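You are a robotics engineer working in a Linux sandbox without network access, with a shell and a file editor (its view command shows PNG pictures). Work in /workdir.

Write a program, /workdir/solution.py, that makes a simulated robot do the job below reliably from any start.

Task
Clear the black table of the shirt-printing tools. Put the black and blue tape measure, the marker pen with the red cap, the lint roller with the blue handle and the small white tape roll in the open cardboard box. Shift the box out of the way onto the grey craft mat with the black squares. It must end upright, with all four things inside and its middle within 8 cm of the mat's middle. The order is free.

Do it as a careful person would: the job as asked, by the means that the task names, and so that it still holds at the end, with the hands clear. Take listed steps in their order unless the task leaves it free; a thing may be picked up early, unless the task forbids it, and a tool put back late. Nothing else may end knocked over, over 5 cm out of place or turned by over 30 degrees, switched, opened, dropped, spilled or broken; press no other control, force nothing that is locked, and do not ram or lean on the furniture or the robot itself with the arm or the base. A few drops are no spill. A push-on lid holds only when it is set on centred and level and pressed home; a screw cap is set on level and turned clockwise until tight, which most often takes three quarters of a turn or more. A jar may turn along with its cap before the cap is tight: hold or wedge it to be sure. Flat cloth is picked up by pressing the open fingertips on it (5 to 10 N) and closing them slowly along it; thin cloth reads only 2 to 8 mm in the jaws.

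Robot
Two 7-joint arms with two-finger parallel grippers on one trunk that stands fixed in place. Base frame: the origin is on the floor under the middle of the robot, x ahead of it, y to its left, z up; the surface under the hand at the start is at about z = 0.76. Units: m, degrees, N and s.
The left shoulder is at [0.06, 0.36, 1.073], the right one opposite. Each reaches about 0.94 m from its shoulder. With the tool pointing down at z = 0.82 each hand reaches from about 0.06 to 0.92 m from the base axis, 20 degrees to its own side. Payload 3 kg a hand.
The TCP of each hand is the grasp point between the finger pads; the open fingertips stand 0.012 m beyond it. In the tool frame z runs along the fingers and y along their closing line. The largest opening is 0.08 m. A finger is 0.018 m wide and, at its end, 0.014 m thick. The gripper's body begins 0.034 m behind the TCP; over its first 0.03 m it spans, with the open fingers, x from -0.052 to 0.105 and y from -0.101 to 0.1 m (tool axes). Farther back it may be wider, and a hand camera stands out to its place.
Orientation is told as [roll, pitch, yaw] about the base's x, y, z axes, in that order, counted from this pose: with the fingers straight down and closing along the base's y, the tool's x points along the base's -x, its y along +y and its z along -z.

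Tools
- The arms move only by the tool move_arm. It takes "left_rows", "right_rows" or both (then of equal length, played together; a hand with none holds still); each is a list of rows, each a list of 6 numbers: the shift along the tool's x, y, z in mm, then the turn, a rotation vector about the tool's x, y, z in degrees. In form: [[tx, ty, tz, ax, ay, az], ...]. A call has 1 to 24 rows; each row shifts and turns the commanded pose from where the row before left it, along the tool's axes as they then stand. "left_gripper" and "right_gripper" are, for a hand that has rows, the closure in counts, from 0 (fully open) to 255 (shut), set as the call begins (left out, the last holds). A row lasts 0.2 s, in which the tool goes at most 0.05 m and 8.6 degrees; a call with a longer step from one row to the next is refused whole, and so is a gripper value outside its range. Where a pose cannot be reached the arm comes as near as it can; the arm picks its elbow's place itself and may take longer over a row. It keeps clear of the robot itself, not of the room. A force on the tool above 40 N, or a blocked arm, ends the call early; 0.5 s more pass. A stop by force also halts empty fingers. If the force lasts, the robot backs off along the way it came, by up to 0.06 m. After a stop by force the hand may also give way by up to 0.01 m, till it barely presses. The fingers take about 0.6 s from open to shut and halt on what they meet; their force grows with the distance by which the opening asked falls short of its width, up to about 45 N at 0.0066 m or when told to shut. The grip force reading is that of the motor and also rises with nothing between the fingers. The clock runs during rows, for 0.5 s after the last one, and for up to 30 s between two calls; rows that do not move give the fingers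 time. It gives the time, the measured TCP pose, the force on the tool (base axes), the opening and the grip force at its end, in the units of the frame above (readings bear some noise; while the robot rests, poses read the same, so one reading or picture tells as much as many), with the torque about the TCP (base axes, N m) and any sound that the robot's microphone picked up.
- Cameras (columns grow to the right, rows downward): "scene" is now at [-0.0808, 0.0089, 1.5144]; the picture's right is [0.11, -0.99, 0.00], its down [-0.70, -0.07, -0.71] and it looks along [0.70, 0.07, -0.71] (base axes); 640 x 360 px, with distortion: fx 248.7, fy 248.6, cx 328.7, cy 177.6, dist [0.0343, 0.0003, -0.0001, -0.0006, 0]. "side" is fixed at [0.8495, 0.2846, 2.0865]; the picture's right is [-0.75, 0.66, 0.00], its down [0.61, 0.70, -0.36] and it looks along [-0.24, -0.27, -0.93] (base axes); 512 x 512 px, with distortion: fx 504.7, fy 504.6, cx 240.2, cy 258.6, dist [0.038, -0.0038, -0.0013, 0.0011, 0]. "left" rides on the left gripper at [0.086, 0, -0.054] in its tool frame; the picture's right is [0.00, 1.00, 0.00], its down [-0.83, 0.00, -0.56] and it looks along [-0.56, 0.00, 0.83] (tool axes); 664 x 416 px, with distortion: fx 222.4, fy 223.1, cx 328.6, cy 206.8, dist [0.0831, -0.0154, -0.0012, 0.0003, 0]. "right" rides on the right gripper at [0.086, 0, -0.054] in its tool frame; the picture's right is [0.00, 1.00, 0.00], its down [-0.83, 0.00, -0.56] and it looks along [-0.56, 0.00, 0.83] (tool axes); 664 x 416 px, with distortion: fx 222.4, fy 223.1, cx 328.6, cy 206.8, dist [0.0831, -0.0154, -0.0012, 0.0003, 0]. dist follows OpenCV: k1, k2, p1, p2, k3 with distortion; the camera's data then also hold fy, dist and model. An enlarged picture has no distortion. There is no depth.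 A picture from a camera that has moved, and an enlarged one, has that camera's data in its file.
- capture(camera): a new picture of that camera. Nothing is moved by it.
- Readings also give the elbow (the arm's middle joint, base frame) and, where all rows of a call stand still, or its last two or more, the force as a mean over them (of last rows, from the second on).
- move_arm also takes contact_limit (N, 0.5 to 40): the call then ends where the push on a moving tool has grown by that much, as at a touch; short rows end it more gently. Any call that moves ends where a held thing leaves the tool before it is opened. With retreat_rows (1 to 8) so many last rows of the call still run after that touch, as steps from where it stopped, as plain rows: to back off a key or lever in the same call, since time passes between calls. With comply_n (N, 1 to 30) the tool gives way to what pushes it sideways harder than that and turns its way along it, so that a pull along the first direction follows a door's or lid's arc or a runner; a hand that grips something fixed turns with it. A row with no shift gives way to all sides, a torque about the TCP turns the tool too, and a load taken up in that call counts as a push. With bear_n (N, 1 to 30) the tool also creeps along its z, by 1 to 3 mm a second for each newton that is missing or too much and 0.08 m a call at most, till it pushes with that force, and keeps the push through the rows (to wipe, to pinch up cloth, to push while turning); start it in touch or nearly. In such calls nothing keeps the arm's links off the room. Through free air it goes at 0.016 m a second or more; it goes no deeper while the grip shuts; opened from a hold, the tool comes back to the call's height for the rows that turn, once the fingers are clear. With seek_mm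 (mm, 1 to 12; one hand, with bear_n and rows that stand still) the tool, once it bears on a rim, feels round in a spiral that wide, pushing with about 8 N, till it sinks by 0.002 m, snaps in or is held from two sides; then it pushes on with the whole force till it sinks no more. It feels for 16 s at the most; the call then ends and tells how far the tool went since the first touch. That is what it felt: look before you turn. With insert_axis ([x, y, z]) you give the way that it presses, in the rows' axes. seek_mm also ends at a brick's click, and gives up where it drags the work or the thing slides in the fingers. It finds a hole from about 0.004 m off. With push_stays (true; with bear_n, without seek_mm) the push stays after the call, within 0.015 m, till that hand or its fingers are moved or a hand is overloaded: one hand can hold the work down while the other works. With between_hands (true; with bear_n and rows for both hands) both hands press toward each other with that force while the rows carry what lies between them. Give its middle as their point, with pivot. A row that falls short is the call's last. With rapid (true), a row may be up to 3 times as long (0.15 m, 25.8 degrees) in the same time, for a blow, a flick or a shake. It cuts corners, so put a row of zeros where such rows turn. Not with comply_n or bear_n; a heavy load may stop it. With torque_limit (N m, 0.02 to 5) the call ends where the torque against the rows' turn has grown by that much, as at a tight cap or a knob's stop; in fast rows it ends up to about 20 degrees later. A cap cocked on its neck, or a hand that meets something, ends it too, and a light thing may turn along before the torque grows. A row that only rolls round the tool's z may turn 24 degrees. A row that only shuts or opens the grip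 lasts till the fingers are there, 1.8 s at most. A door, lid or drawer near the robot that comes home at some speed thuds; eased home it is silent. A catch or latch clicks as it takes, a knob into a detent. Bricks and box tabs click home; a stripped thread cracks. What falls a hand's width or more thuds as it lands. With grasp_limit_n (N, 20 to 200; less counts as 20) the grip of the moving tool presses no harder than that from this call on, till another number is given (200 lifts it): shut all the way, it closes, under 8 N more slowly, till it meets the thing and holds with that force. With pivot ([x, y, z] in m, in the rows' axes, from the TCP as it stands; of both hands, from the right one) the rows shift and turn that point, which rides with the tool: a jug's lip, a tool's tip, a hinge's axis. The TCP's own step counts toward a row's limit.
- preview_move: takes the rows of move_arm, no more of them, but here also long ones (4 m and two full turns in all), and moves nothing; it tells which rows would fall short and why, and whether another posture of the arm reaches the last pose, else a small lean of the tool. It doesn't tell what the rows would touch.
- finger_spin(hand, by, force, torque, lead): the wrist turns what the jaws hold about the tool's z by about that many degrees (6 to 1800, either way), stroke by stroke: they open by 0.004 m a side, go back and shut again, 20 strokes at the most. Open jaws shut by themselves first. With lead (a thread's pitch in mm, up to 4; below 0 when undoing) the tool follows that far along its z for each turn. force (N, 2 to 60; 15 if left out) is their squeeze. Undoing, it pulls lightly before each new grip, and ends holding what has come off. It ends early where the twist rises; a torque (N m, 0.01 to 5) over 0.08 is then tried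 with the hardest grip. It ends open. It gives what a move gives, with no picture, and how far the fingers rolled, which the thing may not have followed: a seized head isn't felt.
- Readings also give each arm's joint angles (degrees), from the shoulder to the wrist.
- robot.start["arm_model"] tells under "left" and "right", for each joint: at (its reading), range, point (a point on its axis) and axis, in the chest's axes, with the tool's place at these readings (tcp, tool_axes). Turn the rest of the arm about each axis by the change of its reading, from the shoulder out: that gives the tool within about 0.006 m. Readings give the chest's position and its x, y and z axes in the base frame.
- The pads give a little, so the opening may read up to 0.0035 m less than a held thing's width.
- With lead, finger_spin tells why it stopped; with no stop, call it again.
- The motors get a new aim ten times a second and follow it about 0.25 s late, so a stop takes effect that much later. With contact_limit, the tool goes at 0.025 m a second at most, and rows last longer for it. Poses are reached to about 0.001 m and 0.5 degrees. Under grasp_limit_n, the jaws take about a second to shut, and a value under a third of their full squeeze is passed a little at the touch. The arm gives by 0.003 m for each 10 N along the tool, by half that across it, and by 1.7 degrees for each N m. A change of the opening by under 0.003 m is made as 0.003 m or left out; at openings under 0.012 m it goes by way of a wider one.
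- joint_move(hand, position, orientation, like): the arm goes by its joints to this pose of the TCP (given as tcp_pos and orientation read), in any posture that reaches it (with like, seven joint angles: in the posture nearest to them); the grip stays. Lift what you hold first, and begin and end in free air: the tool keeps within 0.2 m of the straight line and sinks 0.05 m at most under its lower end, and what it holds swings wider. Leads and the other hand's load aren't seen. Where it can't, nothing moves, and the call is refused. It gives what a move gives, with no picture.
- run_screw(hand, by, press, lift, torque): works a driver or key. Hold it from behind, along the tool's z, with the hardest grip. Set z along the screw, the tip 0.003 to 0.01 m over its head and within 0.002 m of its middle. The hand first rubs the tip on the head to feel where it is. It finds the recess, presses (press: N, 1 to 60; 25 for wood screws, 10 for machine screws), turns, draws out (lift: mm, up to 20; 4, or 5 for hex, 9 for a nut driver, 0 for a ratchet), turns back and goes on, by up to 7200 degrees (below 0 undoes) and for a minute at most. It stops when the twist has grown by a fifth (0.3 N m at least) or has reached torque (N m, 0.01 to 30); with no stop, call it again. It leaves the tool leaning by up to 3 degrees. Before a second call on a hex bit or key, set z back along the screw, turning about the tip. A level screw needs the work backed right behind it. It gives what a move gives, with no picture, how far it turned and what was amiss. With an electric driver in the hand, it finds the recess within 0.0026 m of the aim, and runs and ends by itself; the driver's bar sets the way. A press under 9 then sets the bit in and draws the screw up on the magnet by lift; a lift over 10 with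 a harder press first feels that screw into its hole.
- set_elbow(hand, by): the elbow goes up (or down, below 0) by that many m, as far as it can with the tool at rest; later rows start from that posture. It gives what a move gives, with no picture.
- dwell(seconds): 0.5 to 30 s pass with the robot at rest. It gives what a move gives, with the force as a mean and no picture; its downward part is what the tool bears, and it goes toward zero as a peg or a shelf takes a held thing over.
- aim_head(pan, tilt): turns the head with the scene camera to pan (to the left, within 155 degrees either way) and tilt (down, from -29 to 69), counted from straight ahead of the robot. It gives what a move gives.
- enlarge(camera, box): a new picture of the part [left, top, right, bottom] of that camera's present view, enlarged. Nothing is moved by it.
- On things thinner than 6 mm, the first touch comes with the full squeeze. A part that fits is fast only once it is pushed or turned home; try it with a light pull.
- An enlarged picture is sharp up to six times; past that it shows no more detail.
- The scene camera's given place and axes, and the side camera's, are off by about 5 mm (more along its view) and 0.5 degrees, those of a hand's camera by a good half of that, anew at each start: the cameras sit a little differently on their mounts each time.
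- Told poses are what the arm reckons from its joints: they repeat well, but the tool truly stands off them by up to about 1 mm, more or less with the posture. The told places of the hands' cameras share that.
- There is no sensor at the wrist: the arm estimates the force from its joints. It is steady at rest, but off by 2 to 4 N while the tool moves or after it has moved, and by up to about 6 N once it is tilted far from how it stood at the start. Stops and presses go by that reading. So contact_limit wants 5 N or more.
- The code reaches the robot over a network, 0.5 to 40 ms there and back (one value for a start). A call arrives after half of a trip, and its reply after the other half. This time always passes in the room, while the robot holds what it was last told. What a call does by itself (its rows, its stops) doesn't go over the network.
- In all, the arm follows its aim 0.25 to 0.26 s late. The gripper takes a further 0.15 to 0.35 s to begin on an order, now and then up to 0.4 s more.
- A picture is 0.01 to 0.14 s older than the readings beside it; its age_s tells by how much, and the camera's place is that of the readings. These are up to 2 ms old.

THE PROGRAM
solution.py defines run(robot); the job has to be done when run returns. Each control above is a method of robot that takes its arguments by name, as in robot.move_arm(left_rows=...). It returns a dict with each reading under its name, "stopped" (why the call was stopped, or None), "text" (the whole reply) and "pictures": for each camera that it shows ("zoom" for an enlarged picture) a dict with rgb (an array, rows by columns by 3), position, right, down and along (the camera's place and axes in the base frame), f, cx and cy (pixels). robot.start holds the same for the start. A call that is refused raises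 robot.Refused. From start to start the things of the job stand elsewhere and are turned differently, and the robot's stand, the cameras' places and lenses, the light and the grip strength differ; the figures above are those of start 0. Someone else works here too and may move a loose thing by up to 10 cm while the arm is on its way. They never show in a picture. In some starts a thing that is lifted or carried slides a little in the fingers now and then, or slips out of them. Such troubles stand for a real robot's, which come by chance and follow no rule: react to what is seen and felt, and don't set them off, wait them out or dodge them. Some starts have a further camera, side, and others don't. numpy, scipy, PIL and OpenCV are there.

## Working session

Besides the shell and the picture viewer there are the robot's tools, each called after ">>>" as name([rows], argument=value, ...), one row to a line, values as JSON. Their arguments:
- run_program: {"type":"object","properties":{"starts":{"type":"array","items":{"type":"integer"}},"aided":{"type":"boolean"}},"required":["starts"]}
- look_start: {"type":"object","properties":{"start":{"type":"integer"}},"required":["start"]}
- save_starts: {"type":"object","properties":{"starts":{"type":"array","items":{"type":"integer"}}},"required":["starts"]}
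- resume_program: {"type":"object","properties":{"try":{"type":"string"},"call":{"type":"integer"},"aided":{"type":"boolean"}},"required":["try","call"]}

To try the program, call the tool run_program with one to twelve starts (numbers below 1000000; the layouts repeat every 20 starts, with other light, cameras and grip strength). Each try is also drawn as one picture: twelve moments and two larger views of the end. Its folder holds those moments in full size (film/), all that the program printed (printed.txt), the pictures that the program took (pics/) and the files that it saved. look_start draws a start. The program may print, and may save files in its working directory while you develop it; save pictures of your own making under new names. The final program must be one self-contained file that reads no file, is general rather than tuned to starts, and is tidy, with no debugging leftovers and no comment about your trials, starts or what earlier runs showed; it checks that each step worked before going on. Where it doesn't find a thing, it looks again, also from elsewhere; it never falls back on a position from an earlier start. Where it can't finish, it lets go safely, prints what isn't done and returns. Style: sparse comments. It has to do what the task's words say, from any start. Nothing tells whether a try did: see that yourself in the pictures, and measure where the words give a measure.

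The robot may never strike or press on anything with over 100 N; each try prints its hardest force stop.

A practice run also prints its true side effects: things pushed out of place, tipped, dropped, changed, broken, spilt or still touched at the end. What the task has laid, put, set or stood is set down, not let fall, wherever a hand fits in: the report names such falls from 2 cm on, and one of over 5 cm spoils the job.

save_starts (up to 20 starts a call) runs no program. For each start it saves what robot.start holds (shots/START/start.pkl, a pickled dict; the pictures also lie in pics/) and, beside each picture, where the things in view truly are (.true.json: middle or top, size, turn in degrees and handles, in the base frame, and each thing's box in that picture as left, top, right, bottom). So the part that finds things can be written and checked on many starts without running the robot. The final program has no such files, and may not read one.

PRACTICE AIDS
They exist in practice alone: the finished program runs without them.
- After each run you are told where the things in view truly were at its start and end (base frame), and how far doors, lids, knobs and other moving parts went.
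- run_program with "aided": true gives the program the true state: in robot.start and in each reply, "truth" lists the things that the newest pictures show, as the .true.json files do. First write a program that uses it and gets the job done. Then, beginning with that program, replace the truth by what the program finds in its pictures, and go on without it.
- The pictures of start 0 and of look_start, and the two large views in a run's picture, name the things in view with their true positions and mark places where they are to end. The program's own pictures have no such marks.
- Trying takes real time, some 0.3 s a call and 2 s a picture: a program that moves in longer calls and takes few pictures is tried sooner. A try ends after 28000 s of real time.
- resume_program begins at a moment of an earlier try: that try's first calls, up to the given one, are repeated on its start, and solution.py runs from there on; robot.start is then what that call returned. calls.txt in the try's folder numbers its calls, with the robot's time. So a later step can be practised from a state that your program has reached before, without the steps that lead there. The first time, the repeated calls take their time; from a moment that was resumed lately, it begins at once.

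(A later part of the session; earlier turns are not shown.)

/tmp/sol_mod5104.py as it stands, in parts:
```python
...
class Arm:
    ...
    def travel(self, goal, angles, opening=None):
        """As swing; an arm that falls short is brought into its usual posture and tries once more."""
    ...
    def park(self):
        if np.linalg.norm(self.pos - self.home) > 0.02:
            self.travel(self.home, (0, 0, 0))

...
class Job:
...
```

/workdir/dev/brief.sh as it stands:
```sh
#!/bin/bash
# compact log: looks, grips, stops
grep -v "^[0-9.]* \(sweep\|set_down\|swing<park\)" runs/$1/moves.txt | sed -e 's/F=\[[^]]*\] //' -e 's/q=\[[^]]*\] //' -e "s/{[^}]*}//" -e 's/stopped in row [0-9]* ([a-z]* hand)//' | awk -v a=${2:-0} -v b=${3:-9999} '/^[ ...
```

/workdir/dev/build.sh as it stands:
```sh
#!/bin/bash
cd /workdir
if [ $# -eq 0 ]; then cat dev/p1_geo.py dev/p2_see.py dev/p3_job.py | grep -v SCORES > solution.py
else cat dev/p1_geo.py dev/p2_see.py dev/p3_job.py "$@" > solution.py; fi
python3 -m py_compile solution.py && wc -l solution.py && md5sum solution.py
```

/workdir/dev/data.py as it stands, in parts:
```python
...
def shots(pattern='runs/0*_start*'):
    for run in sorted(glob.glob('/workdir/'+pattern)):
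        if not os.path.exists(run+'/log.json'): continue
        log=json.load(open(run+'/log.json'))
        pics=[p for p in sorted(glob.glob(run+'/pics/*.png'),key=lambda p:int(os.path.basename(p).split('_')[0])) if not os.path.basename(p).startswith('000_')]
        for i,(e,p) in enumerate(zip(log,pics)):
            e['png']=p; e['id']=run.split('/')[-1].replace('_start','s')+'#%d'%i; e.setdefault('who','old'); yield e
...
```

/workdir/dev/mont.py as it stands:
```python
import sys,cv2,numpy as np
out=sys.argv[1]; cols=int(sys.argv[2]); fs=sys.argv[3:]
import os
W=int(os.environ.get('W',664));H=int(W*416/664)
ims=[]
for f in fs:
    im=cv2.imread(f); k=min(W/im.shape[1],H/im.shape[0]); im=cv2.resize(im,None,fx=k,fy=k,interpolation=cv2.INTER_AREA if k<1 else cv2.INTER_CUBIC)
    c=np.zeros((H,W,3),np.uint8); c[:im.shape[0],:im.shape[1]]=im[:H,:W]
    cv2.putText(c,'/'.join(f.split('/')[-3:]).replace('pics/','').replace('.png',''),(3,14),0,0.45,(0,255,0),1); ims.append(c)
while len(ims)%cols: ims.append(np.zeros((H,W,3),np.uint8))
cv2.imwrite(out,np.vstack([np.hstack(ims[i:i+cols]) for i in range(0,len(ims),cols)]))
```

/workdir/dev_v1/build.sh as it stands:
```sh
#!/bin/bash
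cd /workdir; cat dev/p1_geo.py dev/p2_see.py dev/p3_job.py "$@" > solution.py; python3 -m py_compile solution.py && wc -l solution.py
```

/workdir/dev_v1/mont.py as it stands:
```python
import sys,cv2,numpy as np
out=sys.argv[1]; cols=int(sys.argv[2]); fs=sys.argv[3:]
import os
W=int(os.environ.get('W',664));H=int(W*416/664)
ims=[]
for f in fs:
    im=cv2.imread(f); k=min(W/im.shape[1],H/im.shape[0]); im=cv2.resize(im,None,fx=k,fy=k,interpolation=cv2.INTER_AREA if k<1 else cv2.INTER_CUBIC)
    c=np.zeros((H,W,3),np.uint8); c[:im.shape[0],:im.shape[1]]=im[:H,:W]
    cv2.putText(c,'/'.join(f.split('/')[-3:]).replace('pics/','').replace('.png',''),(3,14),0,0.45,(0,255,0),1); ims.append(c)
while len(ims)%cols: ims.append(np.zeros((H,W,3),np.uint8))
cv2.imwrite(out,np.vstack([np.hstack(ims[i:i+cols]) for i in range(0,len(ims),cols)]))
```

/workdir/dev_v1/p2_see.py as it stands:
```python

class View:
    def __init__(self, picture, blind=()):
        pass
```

View /workdir/runs/015_start12/film.png

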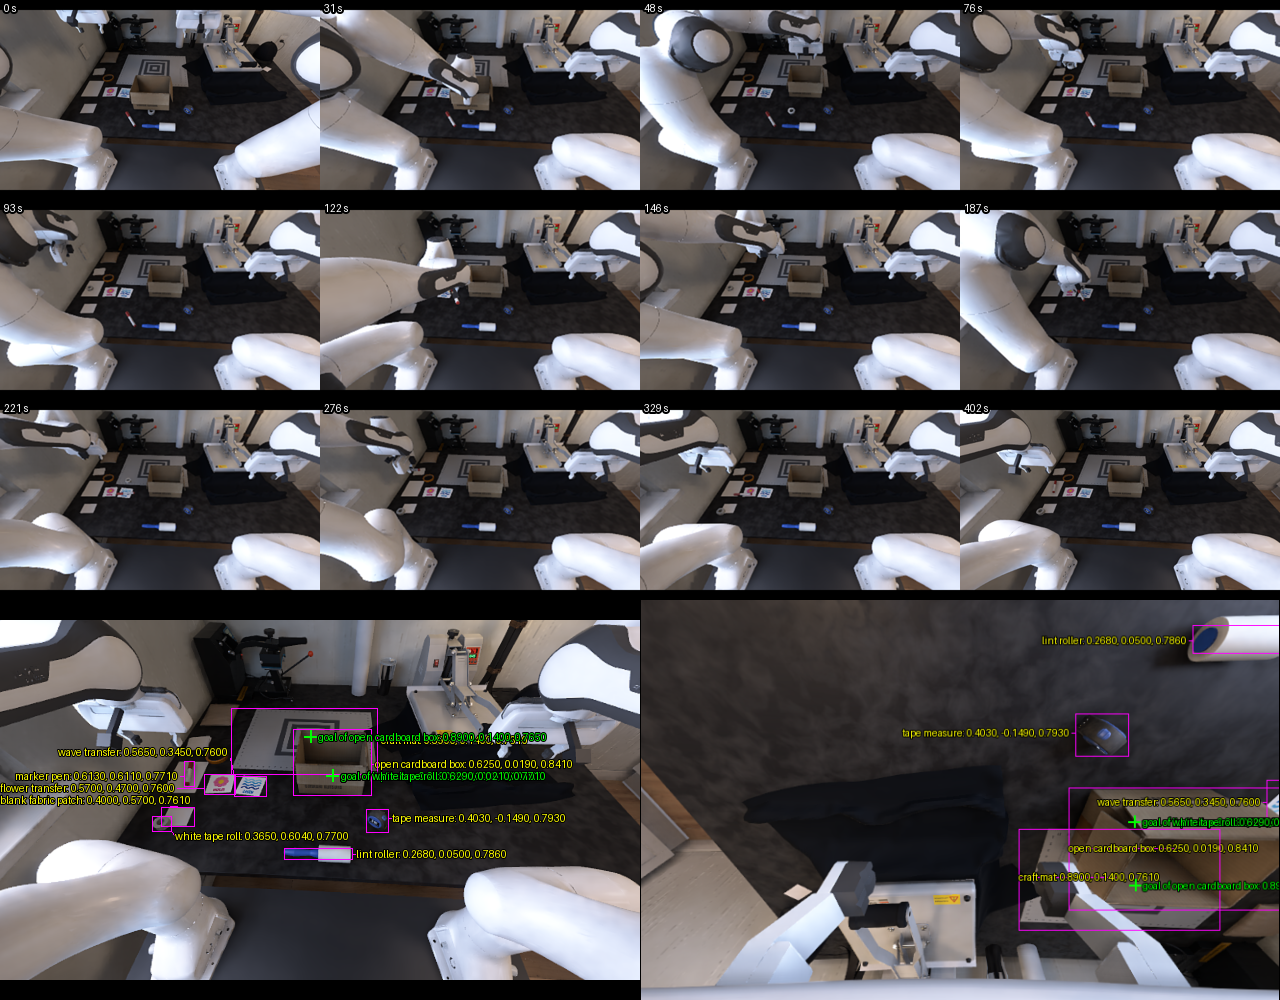

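```bash
cd /workdir; grep -B1 "force on the tool passed" runs/015_start12/moves.txt | cut -c1-200 | head -40
```

```text
   look #19 look_over<<module>
149.7 swing<pick left 14 {'left_gripper': 0} [0.5785 0.6466 1.0199] [-2.1, 1.9, -152.8] w=0.0799 F=[1.4, -6.4, 1.7] q=[-18, 10, -11, 115, 0, 54, -181] stopped in row 14 (left hand): the force on the t
159.5 swing<pick left 21 {'left_gripper': 0} [0.5297 0.642  1.0328] [-0.3, -0.2, -123.1] w=0.0799 F=[-2.3, -2.3, 1.0] q=[15, 4, -47, 121, 3, 57, -156] stopped in row 19 (left hand): the force on the t
--
   look #37 look_over<<module>
300.4 swing<pick left 15 {'left_gripper': 0} [0.3681 0.6448 1.0214] [-1.4, 1.4, -154.2] w=0.0798 F=[0.7, -4.9, 1.2] q=[110, 22, -152, 148, 12, 51, -206] stopped in row 15 (left hand): the force on the
303.2 swing<pick left 3 {'left_gripper': 0} [0.3669 0.6545 1.0175] [-6.7, -1.3, -143.7] w=0.0798 F=[1.3, -5.3, 2.4] q=[98, 22, -140, 145, 9, 52, -194] stopped in row 3 (left hand): the force on the to
--
304.3 swing<pick left 2 {'left_gripper': 0} [0.3648 0.6052 1.0099] [0.9, 0.1, -149.9] w=0.0798 F=[-1.8, -1.7, 1.5] q=[105, 28, -145, 151, 21, 54, -205]  
305.3 pick<lay left 6 {} [0.3647 0.6048 0.9769] [0.1, 0.0, -149.6] w=0.0798 F=[1.1, -1.0, -0.3] q=[105, 24, -143, 154, 20, 47, -203] stopped in row 3 (left hand): the force on the tool passed its limi
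--
   look #39 look_over<lay
311.7 swing<pick left 10 {'left_gripper': 0} [0.3673 0.643  1.0234] [1.0, 2.0, -154.8] w=0.0798 F=[-0.1, -1.2, 0.8] q=[110, 22, -153, 147, 14, 52, -209] stopped in row 10 (left hand): the force on the
314.6 swing<pick left 2 {'left_gripper': 0} [0.3673 0.6498 1.0191] [-5.1, -3.7, -146.5] w=0.0798 F=[-1.6, -6.6, 2.7] q=[92, 23, -135, 144, 13, 56, -199] stopped in row 2 (left hand): the force on the 
--
316.4 swing<pick left 2 {'left_gripper': 0} [0.365  0.6043 1.0102] [1.2, -0.1, -149.9] w=0.0798 F=[-0.9, -1.0, -0.3] q=[100, 29, -139, 151, 24, 55, -208]  
317.5 pick<lay left 6 {} [0.3657 0.6037 0.9772] [1.1, -0.1, -149.8] w=0.0798 F=[-2.9, -1.5, -1.2] q=[99, 26, -136, 153, 25, 49, -207] stopped in row 3 (left hand): the force on the tool passed its lim
--
   look #41 look_over<lay
323.5 swing<pick left 10 {'left_gripper': 0} [0.3615 0.6449 1.0216] [-1.2, 1.4, -154.2] w=0.0798 F=[-0.8, -5.8, 1.9] q=[107, 23, -151, 148, 14, 51, -208] stopped in row 10 (left hand): the force on th
333.7 swing<pick left 21 {'left_gripper': 0} [0.3331 0.6549 1.022 ] [-0.2, -0.7, -140.2] w=0.0799 F=[-0.9, -0.5, 3.3] q=[18, -45, -61, 146, -42, 68, -154] stopped in row 21 (left hand): the force on t
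--
334.7 swing<pick left 2 {'left_gripper': 0} [0.365  0.6038 1.0093] [-0.3, 0.1, -134.8] w=0.0798 F=[-1.3, 0.1, 0.2] q=[21, -42, -58, 150, -40, 63, -142]  
335.8 pick<lay left 6 {} [0.366  0.6039 0.9722] [-0.5, 0.1, -134.6] w=0.0798 F=[-0.8, 0.0, 0.1] q=[23, -38, -63, 152, -42, 56, -142] stopped in row 3 (left hand): the force on the tool passed its limi
--
   look #43 look_over<lay
341.5 swing<pick left 10 {'left_gripper': 0} [0.3625 0.6438 1.0225] [-0.2, 2.1, -154.4] w=0.0798 F=[0.2, -3.6, 3.0] q=[23, -44, -62, 146, -43, 64, -164] stopped in row 10 (left hand): the force on the
350.5 swing<pick left 20 {'left_gripper': 0} [0.3302 0.6583 1.0217] [-0.7, -0.2, -142.4] w=0.0799 F=[-1.8, -1.0, 1.1] q=[18, -46, -61, 146, -44, 68, -156] stopped in row 20 (left hand): the force on t
--
351.6 swing<pick left 2 {'left_gripper': 0} [0.3653 0.6029 1.0103] [0.3, -0.3, -135.0] w=0.0798 F=[-2.4, -1.9, 0.6] q=[21, -42, -58, 149, -39, 63, -143]  
352.7 pick<lay left 6 {} [0.3653 0.6046 0.9741] [0.0, -0.4, -134.7] w=0.0798 F=[-1.5, -1.4, 0.8] q=[23, -38, -63, 152, -41, 56, -142] stopped in row 3 (left hand): the force on the tool passed its lim
```

```bash
cd /workdir; cat > dev/hook_room.py <<'EOF'


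def run(robot):
    job=Job(robot); L,Rr=job.arms
    for pan,tilt in ((60,30),(95,30),(-50,30),(0,20)):
        robot.aim_head(pan=pan,tilt=tilt); robot.capture(camera='scene')
    for p,a in (((0.35,0.35,1.15),(0,-25,-90)),((0.6,0.35,1.15),(0,-25,-90)),((0.35,0.35,1.15),(0,25,90)),((0.6,0.35,1.15),(0,25,90))):
        L.travel(np.array(p),a); robot.capture(camera='left')
    L.park()
    for p,a in (((0.35,-0.35,1.15),(0,-25,90)),((0.6,-0.3,1.2),(0,-25,90)),((0.55,-0.2,1.2),(0,-25,170))):
        Rr.travel(np.array(p),a); robot.capture(camera='right')
EOF
bash dev/build.sh dev/hook_room.py
```

```text
1150 solution.py
372b4e4c6ab4273c4742334a6f7b0981  solution.py
```

>>> run_program(starts=[12], aided=true)

```text
start 12: the program ran to its end; ended at 32 s after 24 calls; force stops 0; side effects: none; picture: runs/016_start12/film.png
truly, at the start (base frame, m): tape measure middle [0.403, -0.149, 0.793], turned -125.0 degrees; open cardboard box middle [0.495, 0.111, 0.85], turned -90.0 degrees; marker pen middle [0.323, 0.246, 0.769], turned 39.0 degrees; lint roller middle [0.268, 0.05, 0.786], turned -90.0 degrees; white tape roll middle [0.39, 0.113, 0.769], turned -25.0 degrees; craft mat middle [0.89, 0.14, 0.761], turned -90.0 degrees
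truly, at the end (base frame, m): tape measure middle [0.403, -0.149, 0.793], turned -125.0 degrees; open cardboard box middle [0.495, 0.111, 0.85], turned -90.0 degrees; marker pen middle [0.323, 0.246, 0.769], turned 39.0 degrees; lint roller middle [0.268, 0.05, 0.786], turned -90.0 degrees; white tape roll middle [0.39, 0.113, 0.769], turned -25.0 degrees; craft mat middle [0.89, 0.14, 0.761], turned -90.0 degrees; blank fabric patch middle [0.4, 0.57, 0.761], its own corners [[0.357, 0.612, 0.761], [0.363, 0.522, 0.761], [0.443, 0.528, 0.761], [0.437, 0.618, 0.761]], 100% lying open; flower transfer middle [0.57, 0.47, 0.76], its own corners [[0.515, 0.514, 0.76], [0.526, 0.415, 0.76], [0.625, 0.425, 0.76], [0.615, 0.525, 0.76]], 100% lying open; wave transfer middle [0.565, 0.345, 0.76], its own corners [[0.52, 0.399, 0.76], [0.511, 0.299, 0.76], [0.611, 0.291, 0.76], [0.619, 0.39, 0.76]], 100% lying open
truly, parts that move: heat press handle turns from 0 (shut) to 76 (open) degrees: -0 at the start, -0 to -0 on the way, -0 at the end
```

```bash
cd /workdir; ls runs/016_start12/pics/*.png | grep -v 000_; W=664 python3 dev/mont.py pics/m.png 3 $(ls runs/016_start12/pics/*.png | grep -v 000_)
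```

```text
runs/016_start12/pics/002_scene.png
runs/016_start12/pics/004_scene.png
runs/016_start12/pics/006_scene.png
runs/016_start12/pics/008_scene.png
runs/016_start12/pics/010_left.png
runs/016_start12/pics/013_left.png
runs/016_start12/pics/017_left.png
runs/016_start12/pics/019_left.png
runs/016_start12/pics/023_right.png
runs/016_start12/pics/026_right.png
runs/016_start12/pics/028_right.png
```

View /workdir/pics/m.png

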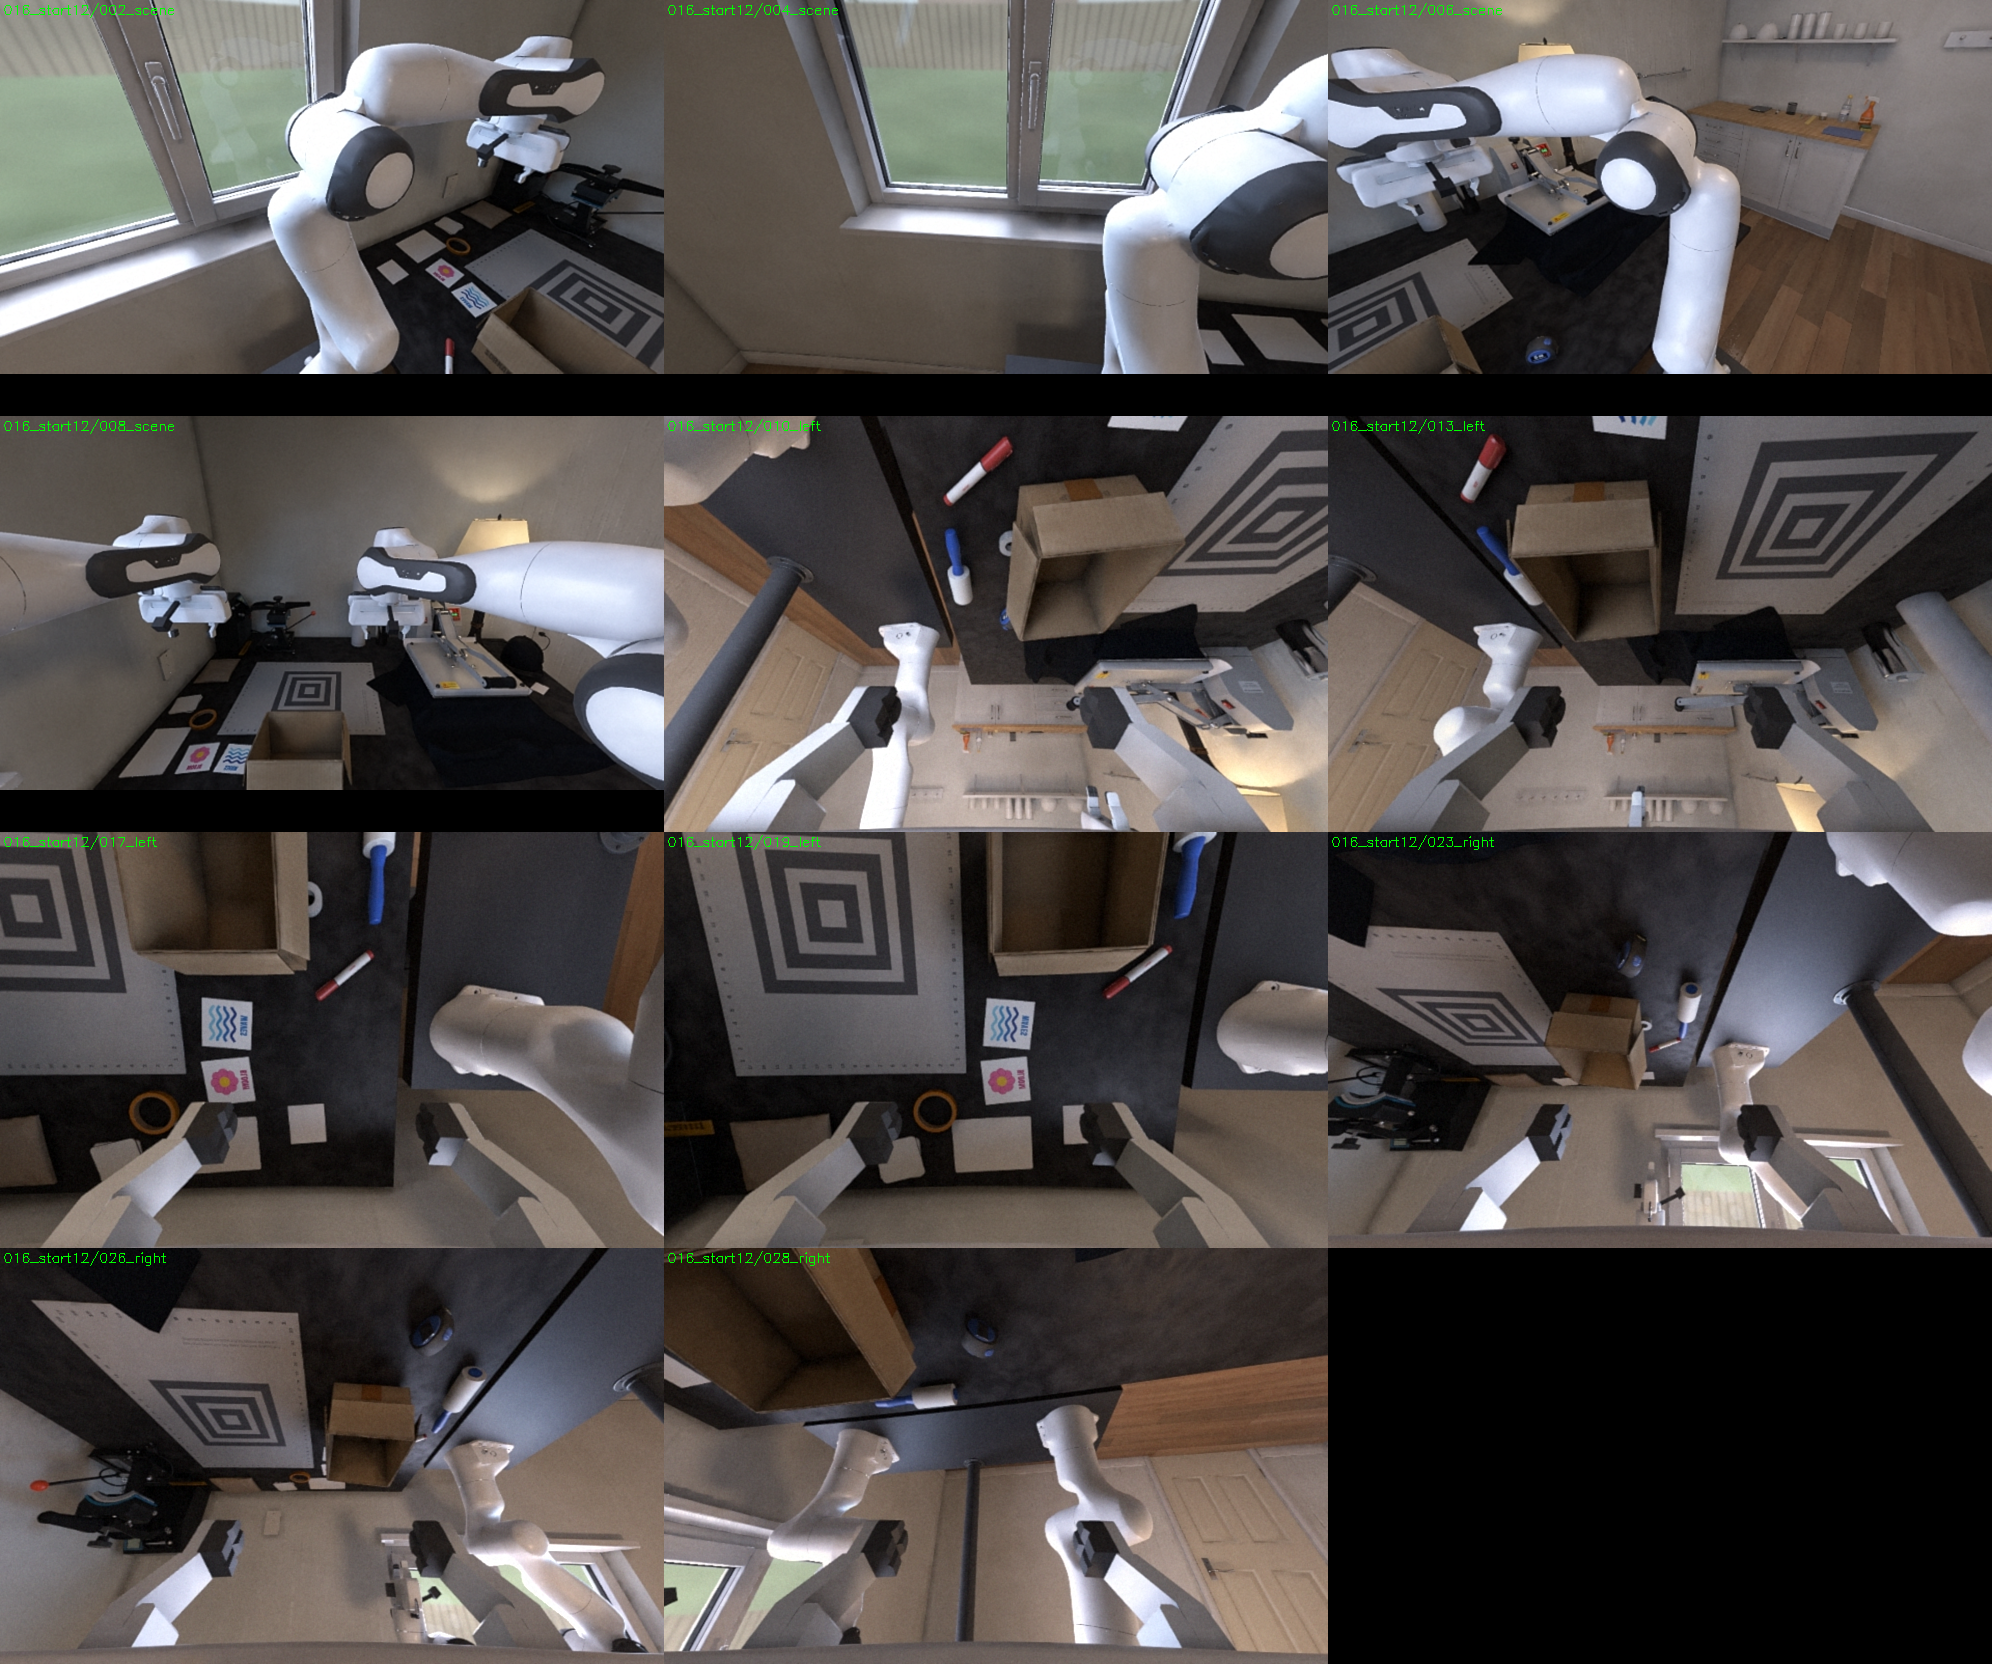

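```bash
cd /workdir; cat > dev/tri.py <<'EOF'
import json,cv2,numpy as np
def ray(f,u,v):
    d=json.load(open(f+'.json')); K=np.array([[d['f'],0,d['cx']],[0,d['fy'],d['cy']],[0,0,1]])
    x,y=cv2.undistortPoints(np.array([[[u,v]]],float),K,np.array(d['dist'],float))[0,0]
    r=np.array(d['right'])*x+np.array(d['down'])*y+np.array(d['along']); return np.array(d['position']),r/np.linalg.norm(r)
def plane(f,u,v,axis=2,val=.76):
    p,r=ray(f,u,v); return (p+r*(val-p[axis])/r[axis]).round(3)
def tri(*obs):
    A=np.zeros((3,3)); b=np.zeros(3); R=[ray(*o) for o in obs]
    for p,r in R: M=np.eye(3)-np.outer(r,r); A+=M; b+=M@p
    X=np.linalg.solve(A,b); return X.round(3),[round(np.linalg.norm(np.cross(X-p,r)),3) for p,r in R]
EOF
python3 - <<'EOF'
import sys; sys.path.insert(0,'dev')
from tri import *
P='runs/016_start12/pics/'
print(plane(P+'017_left',330,355),plane(P+'017_left',393,355),plane(P+'019_left',300,355),plane(P+'017_left',407,100))
import cv2
def crop(f,x,y,r=40,s=6):
    im=cv2.imread(P+f+'.png'); c=cv2.getRectSubPix(im,(2*r+1,2*r+1),(x,y)); c=cv2.resize(c,None,fx=s,fy=s,interpolation=cv2.INTER_CUBIC)
    c=(255*(c/255)**0.7).astype('uint8')
    for k in range(-r,r+1,10):
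        cv2.putText(c,str(x+k),((k+r)*s-8,12),0,.35,(0,255,0)); cv2.putText(c,str(y+k),(0,(k+r)*s+6),0,.35,(0,255,0))
        for j in range(-r,r+1,10): cv2.circle(c,((k+r)*s+s//2,(j+r)*s+s//2),1,(0,0,255),-1)
    return c
cv2.imwrite('pics/m.png',np.vstack([np.hstack([crop('026_right',390,290),crop('023_right',340,300),crop('008_scene',20,340)]),np.hstack([crop('013_left',370,280),crop('010_left',420,280),crop('008_scene',480,260)])]))
EOF
```

```text
[0.347 0.725 0.76 ] [0.199 0.722 0.76 ] [0.668 0.725 0.76 ] [0.197 0.16  0.76 ]
```

View /workdir/pics/m.png

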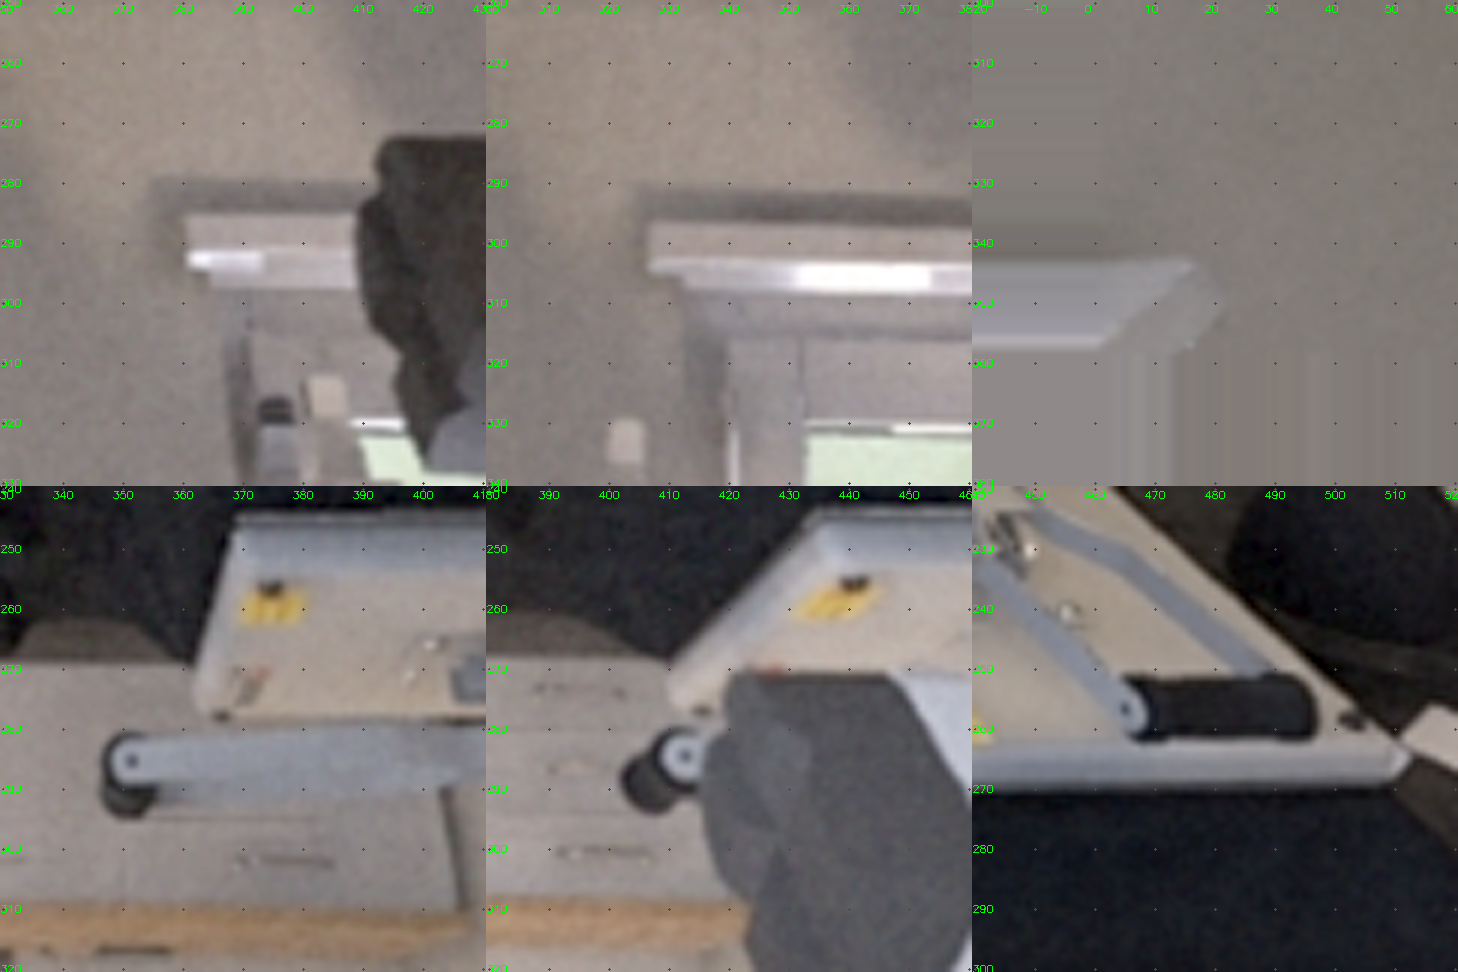

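```bash
cd /workdir; python3 - <<'EOF'
import sys; sys.path.insert(0,'dev')
from tri import *
P='runs/016_start12/pics/'
print('sill front top corner',tri((P+'026_right',381,291),(P+'023_right',327,303),(P+'008_scene',1,357)))
print('sill wall top corner',tri((P+'026_right',381,294),(P+'023_right',327,305),(P+'008_scene',17,343)))
print('handle',tri((P+'013_left',351.5,285),(P+'010_left',412.5,284),(P+'008_scene',465,256.5)))
print('platen near-left top corner',tri((P+'013_left',369,248),(P+'010_left',434,247),(P+'008_scene',419,263)))
print('platen near-right top corner',tri((P+'013_left',362,276),(P+'010_left',410,274),(P+'008_scene',511,264)))
print('shirt',plane(P+'008_scene',354,260),plane(P+'008_scene',400,315),plane(P+'008_scene',440,350),plane(P+'008_scene',570,350))
import pickle,glob,cv2
EOF
W=640 python3 dev/mont.py pics/m.png 3 $(for k in 0 1 2 4 5 8 9 13 19; do ls shots/$k/pics/*scene.png; done)
```

```text
sill front top corner (array([0.346, 0.713, 1.004]), [np.float64(0.007), np.float64(0.01), np.float64(0.016)])
sill wall top corner (array([0.353, 0.688, 1.021]), [np.float64(0.007), np.float64(0.001), np.float64(0.008)])
handle (array([ 0.694, -0.501,  0.967]), [np.float64(0.001), np.float64(0.003), np.float64(0.002)])
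platen near-left top corner (array([ 0.759, -0.369,  0.865]), [np.float64(0.006), np.float64(0.01), np.float64(0.016)])
platen near-right top corner (array([ 0.777, -0.745,  0.869]), [np.float64(0.004), np.float64(0.005), np.float64(0.002)])
shirt [ 0.933 -0.123  0.76 ] [ 0.626 -0.264  0.76 ] [ 0.5   -0.356  0.76 ] [ 0.513 -0.767  0.76 ]
```

View /workdir/pics/m.png

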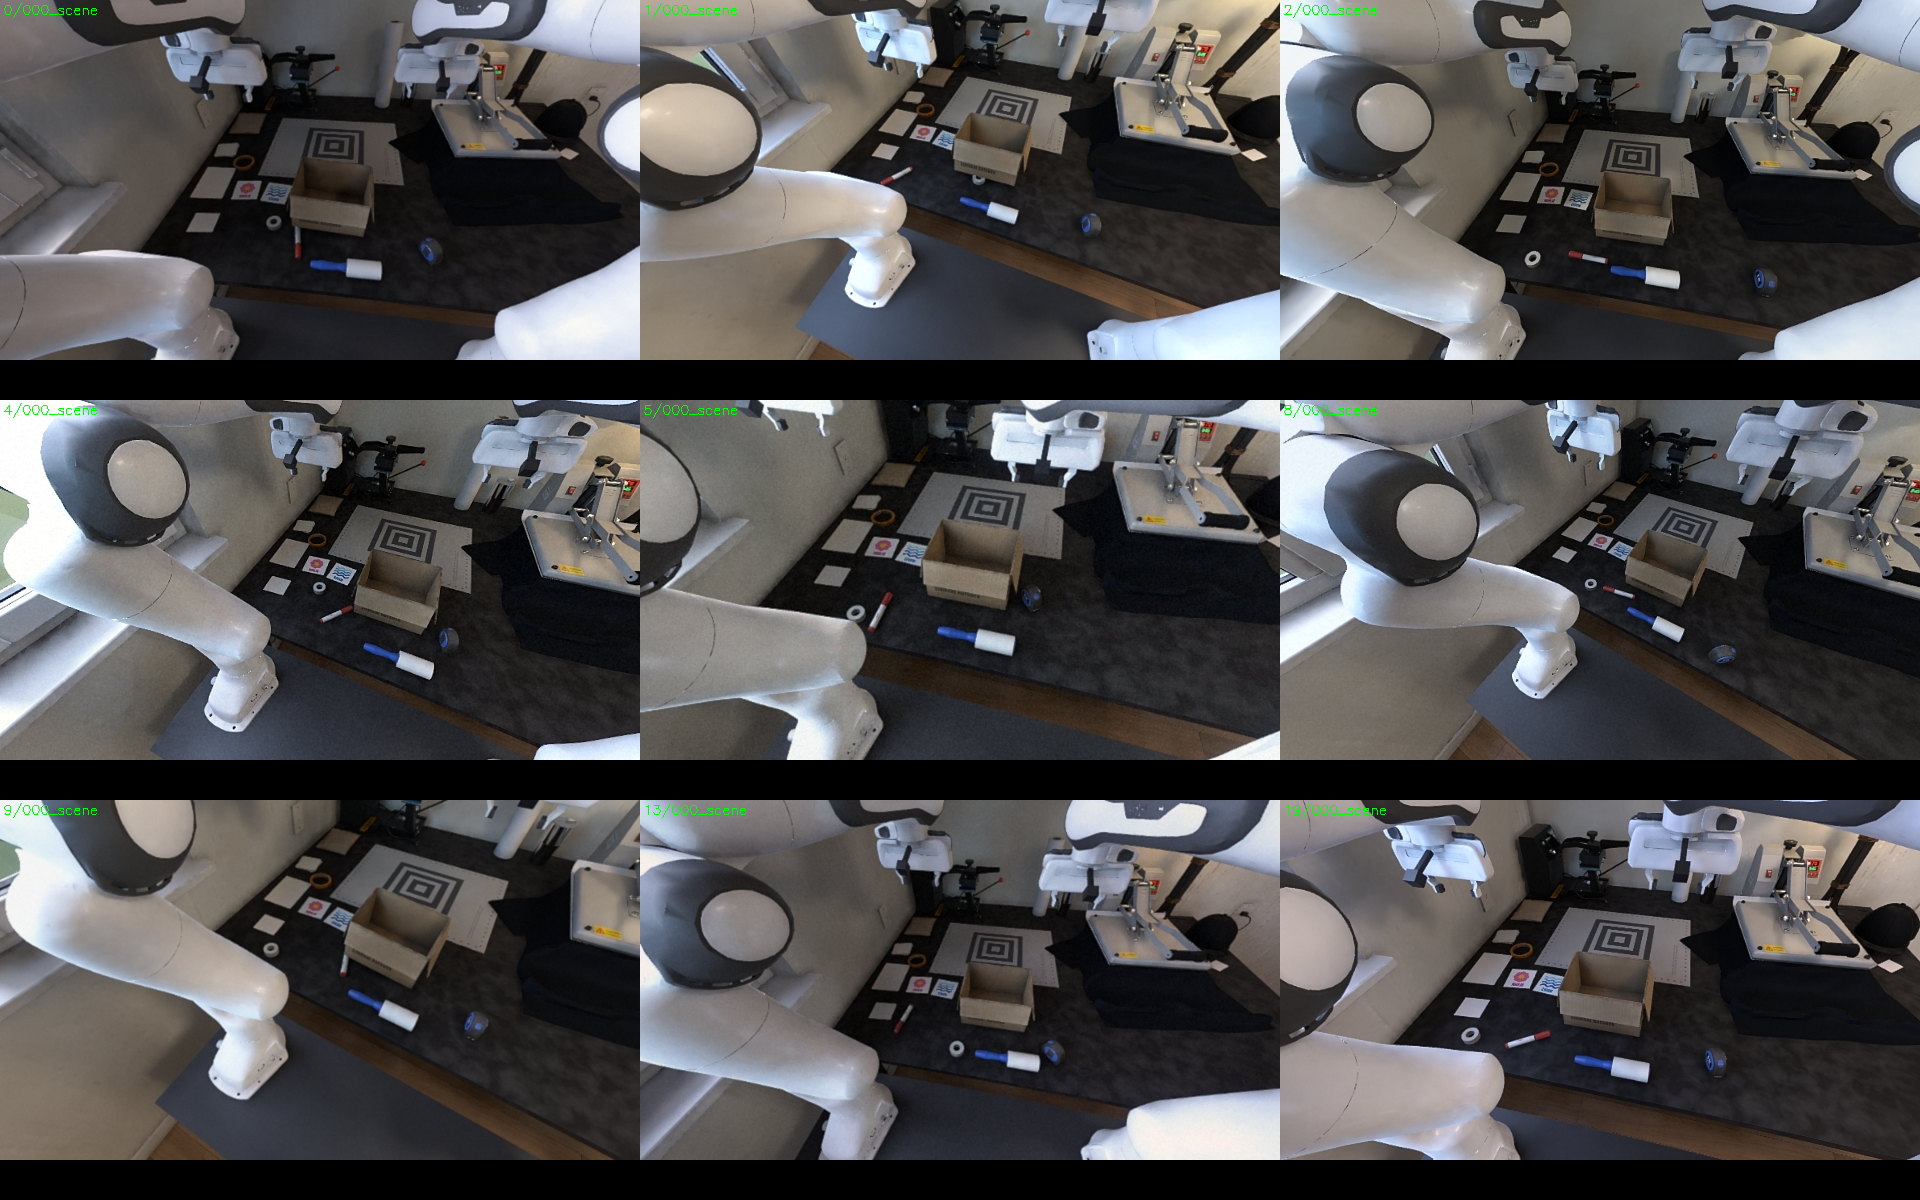

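```bash
cd /workdir; python3 - <<'EOF'
import sys; sys.path.insert(0,'dev')
from data import *
for i,e in enumerate(shots('runs/015_start20')):
    r=e['truth'].get('white tape roll'); m=e['truth'].get('marker pen')
    print(i,e['who'][:14],os.path.basename(e['png']),r and (r['centre'],r['tilt']),m and m['centre'])
EOF
```

```text
0 find_mat<<modu 003_left.png ([0.415, 0.264, 0.769], 0) [0.358, 0.167, 0.768]
1 look_over<find 007_left.png ([0.415, 0.264, 0.769], 0) [0.358, 0.167, 0.768]
2 look_over<surv 011_left.png ([0.415, 0.264, 0.769], 0) [0.358, 0.167, 0.768]
3 look_over<surv 014_right.png ([0.415, 0.264, 0.769], 0) [0.358, 0.167, 0.768]
4 take_box<bring 019_left.png ([0.415, 0.264, 0.769], 0) [0.358, 0.167, 0.768]
5 look_over<find 035_left.png ([0.415, 0.264, 0.769], 0) [0.365, 0.171, 0.768]
6 adjust_camera< 038_left.png ([0.415, 0.264, 0.769], 0) [0.365, 0.171, 0.768]
7 adjust_camera< 041_left.png ([0.415, 0.264, 0.769], 0) [0.365, 0.171, 0.768]
8 sight_grasp<pi 043_left.png ([0.415, 0.264, 0.769], 0) [0.365, 0.171, 0.768]
9 sight_grasp<pi 047_left.png ([0.415, 0.264, 0.769], 0) [0.365, 0.171, 0.768]
10 look_over<lay 061_left.png ([0.729, 0.337, 0.771], 0) [0.365, 0.171, 0.768]
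11 sight_grasp<pi 064_left.png ([0.729, 0.337, 0.771], 0) [0.365, 0.171, 0.768]
12 sight_grasp<pi 067_left.png ([0.729, 0.337, 0.771], 0) [0.365, 0.171, 0.768]
13 look_over<lay 075_left.png ([0.729, 0.337, 0.771], 0) [0.294, 0.157, 0.768]
14 sight_grasp<pi 077_left.png ([0.729, 0.337, 0.771], 0) [0.294, 0.157, 0.768]
15 sight_grasp<pi 081_left.png ([0.729, 0.337, 0.771], 0) [0.294, 0.157, 0.768]
16 look_over<lay 095_left.png ([0.729, 0.337, 0.771], 0) [0.539, 0.396, 0.768]
17 look_over<<mod 097_left.png ([0.729, 0.337, 0.771], 0) [0.539, 0.396, 0.768]
18 look_over<<mod 100_left.png ([0.729, 0.337, 0.771], 0) [0.539, 0.396, 0.768]
19 look_over<<mod 102_left.png ([0.729, 0.337, 0.771], 0) [0.539, 0.396, 0.768]
20 sight_grasp<pi 104_left.png ([0.729, 0.337, 0.771], 0) [0.539, 0.396, 0.768]
21 sight_grasp<pi 108_left.png ([0.729, 0.337, 0.771], 0) [0.539, 0.396, 0.768]
22 look_over<lay 121_left.png ([0.56, 0.585, 0.77], 0) [0.539, 0.396, 0.768]
23 sight_grasp<pi 124_left.png ([0.56, 0.585, 0.77], 0) [0.539, 0.396, 0.768]
24 sight_grasp<pi 127_left.png ([0.56, 0.585, 0.77], 0) [0.539, 0.396, 0.768]
25 look_over<lay 140_left.png ([0.56, 0.585, 0.77], 0) [0.415, 0.518, 0.77]
26 look_over<<mod 142_left.png ([0.56, 0.585, 0.77], 0) [0.415, 0.518, 0.77]
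27 look_over<<mod 145_left.png ([0.56, 0.585, 0.77], 0) [0.415, 0.518, 0.77]
28 look_over<<mod 147_left.png ([0.56, 0.585, 0.77], 0) [0.415, 0.518, 0.77]
29 sight_grasp<pi 149_left.png ([0.56, 0.585, 0.77], 0) [0.415, 0.518, 0.77]
30 sight_grasp<pi 152_left.png ([0.56, 0.585, 0.77], 0) [0.415, 0.518, 0.77]
31 look_over<lay 165_left.png ([0.633, 0.17, 0.785], 90) [0.415, 0.518, 0.77]
32 sight_grasp<pi 167_left.png ([0.633, 0.17, 0.785], 90) [0.415, 0.518, 0.77]
33 sight_grasp<pi 170_left.png ([0.633, 0.17, 0.785], 90) [0.415, 0.518, 0.77]
34 look_over<lay 183_left.png ([0.633, 0.17, 0.785], 90) [0.571, 0.419, 0.769]
35 look_over<<mod 185_left.png ([0.633, 0.17, 0.785], 90) [0.571, 0.419, 0.769]
36 look_over<<mod 187_left.png ([0.633, 0.17, 0.785], 90) [0.571, 0.419, 0.769]
37 look_over<<mod 189_left.png ([0.633, 0.17, 0.785], 90) [0.571, 0.419, 0.769]
38 sight_grasp<pi 192_left.png ([0.633, 0.17, 0.785], 90) [0.571, 0.419, 0.769]
39 sight_grasp<pi 195_left.png ([0.633, 0.17, 0.785], 90) [0.571, 0.419, 0.769]
40 look_over<lay 207_left.png ([0.633, 0.17, 0.785], 90) [0.575, 0.587, 0.77]
41 look_over<<mod 209_left.png ([0.633, 0.17, 0.785], 90) [0.575, 0.587, 0.77]
42 look_over<<mod 212_left.png ([0.633, 0.17, 0.785], 90) [0.575, 0.587, 0.77]
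43 look_over<<mod 214_left.png ([0.633, 0.17, 0.785], 90) [0.575, 0.587, 0.77]
```

```bash
cd /workdir; P=runs/015_start20/pics; W=664 python3 dev/mont.py pics/m.png 3 $P/097_left.png $P/127_left.png $P/142_left.png $P/152_left.png $P/165_left.png $P/189_left.png $P/195_left.png $P/209_left.png $P/214_left.png; bash dev/brief.sh 015_start20 215 235;  bash dev/brief.sh 015_start20 275 305
```

```text
217.1 swing<pick left 8  [0.5807 0.508  1.0101] [0.1, 0.0, -165.2] w=0.0801  
   look #29 sight_grasp<pick
218.3 swing<pick left 3  [0.5602 0.5843 1.0101] [0.1, 0.0, -165.3] w=0.0801  
220.1 pick<lay left 6  [0.5597 0.5844 0.847 ] [0.0, 0.0, -165.2] w=0.0801  
   look #30 sight_grasp<pick
220.9 pick<lay left 1  [0.56   0.5846 0.8469] [0.1, 0.0, -165.2] w=0.0801  
224.2 pick<lay left 14  [0.56   0.5847 0.7767] [0.1, 0.0, -165.2] w=0.0801  
225.8 grip<pick left 1  [0.56   0.5846 0.7765] [0.1, 0.0, -165.2] w=0.0491  
228.4 pick<lay left 10  [0.5596 0.5845 1.0094] [0.1, -0.1, -165.2] w=0.0491  
229.7 swing<lay left 5  [0.5952 0.4323 1.0098] [-0.2, 0.0, -151.2] w=0.0182 : the held thing left the tool; the commanded pose is now t
231.3 lay left 5  [0.5948 0.4328 0.8401] [-0.2, 0.0, -151.2] w=0.0  
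234.4 lay left 13  [0.5949 0.4328 0.7771] [-0.2, -0.1, -151.2] w=0.0  
278.2 swing<look_over left 24  [0.5301 0.4436 1.0976] [-0.2, 13.8, -175.9] w=0.0798  
   look #36 look_over<<module>
280.0 swing<look_over left 6  [0.5474 0.2451 1.0972] [-0.3, 13.8, -179.9] w=0.0798  
   look #37 look_over<<module>
284.6 swing<pick left 20  [0.5399 0.3435 1.0104] [-0.2, 0.1, -32.5] w=0.0798  
   look #38 sight_grasp<pick
285.8 swing<pick left 3  [0.5833 0.4111 1.0107] [-0.3, 0.1, -33.2] w=0.0468  
287.5 pick<lay left 6  [0.5835 0.411  0.8459] [-0.2, 0.1, -33.2] w=0.0468  
   look #39 sight_grasp<pick
288.3 pick<lay left 1  [0.5837 0.4112 0.8459] [-0.2, 0.0, -33.1] w=0.0468  
291.7 pick<lay left 14  [0.5836 0.411  0.7763] [-0.2, 0.1, -33.1] w=0.0468  
293.3 grip<pick left 1  [0.5836 0.4112 0.776 ] [-0.2, 0.1, -33.1] w=0.0169  
295.9 pick<lay left 10  [0.5833 0.4114 1.0106] [-0.2, 0.1, -33.1] w=0.0169  
297.4 swing<lay left 5  [0.5893 0.5797 1.0112] [-0.1, 0.0, -27.8] w=0.0169  
298.9 lay left 5  [0.5893 0.5805 0.8405] [-0.1, 0.0, -27.7] w=0.0169  
302.1 lay left 13  [0.5893 0.5807 0.7771] [-0.1, 0.0, -27.7] w=0.0169  
303.2 grip<lay left 1  [0.5895 0.5806 0.776 ] [-0.1, 0.0, -27.7] w=0.0468  
304.9 lay left 6  [0.5892 0.5807 1.0109] [-0.1, 0.0, -27.8] w=0.0468  
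```

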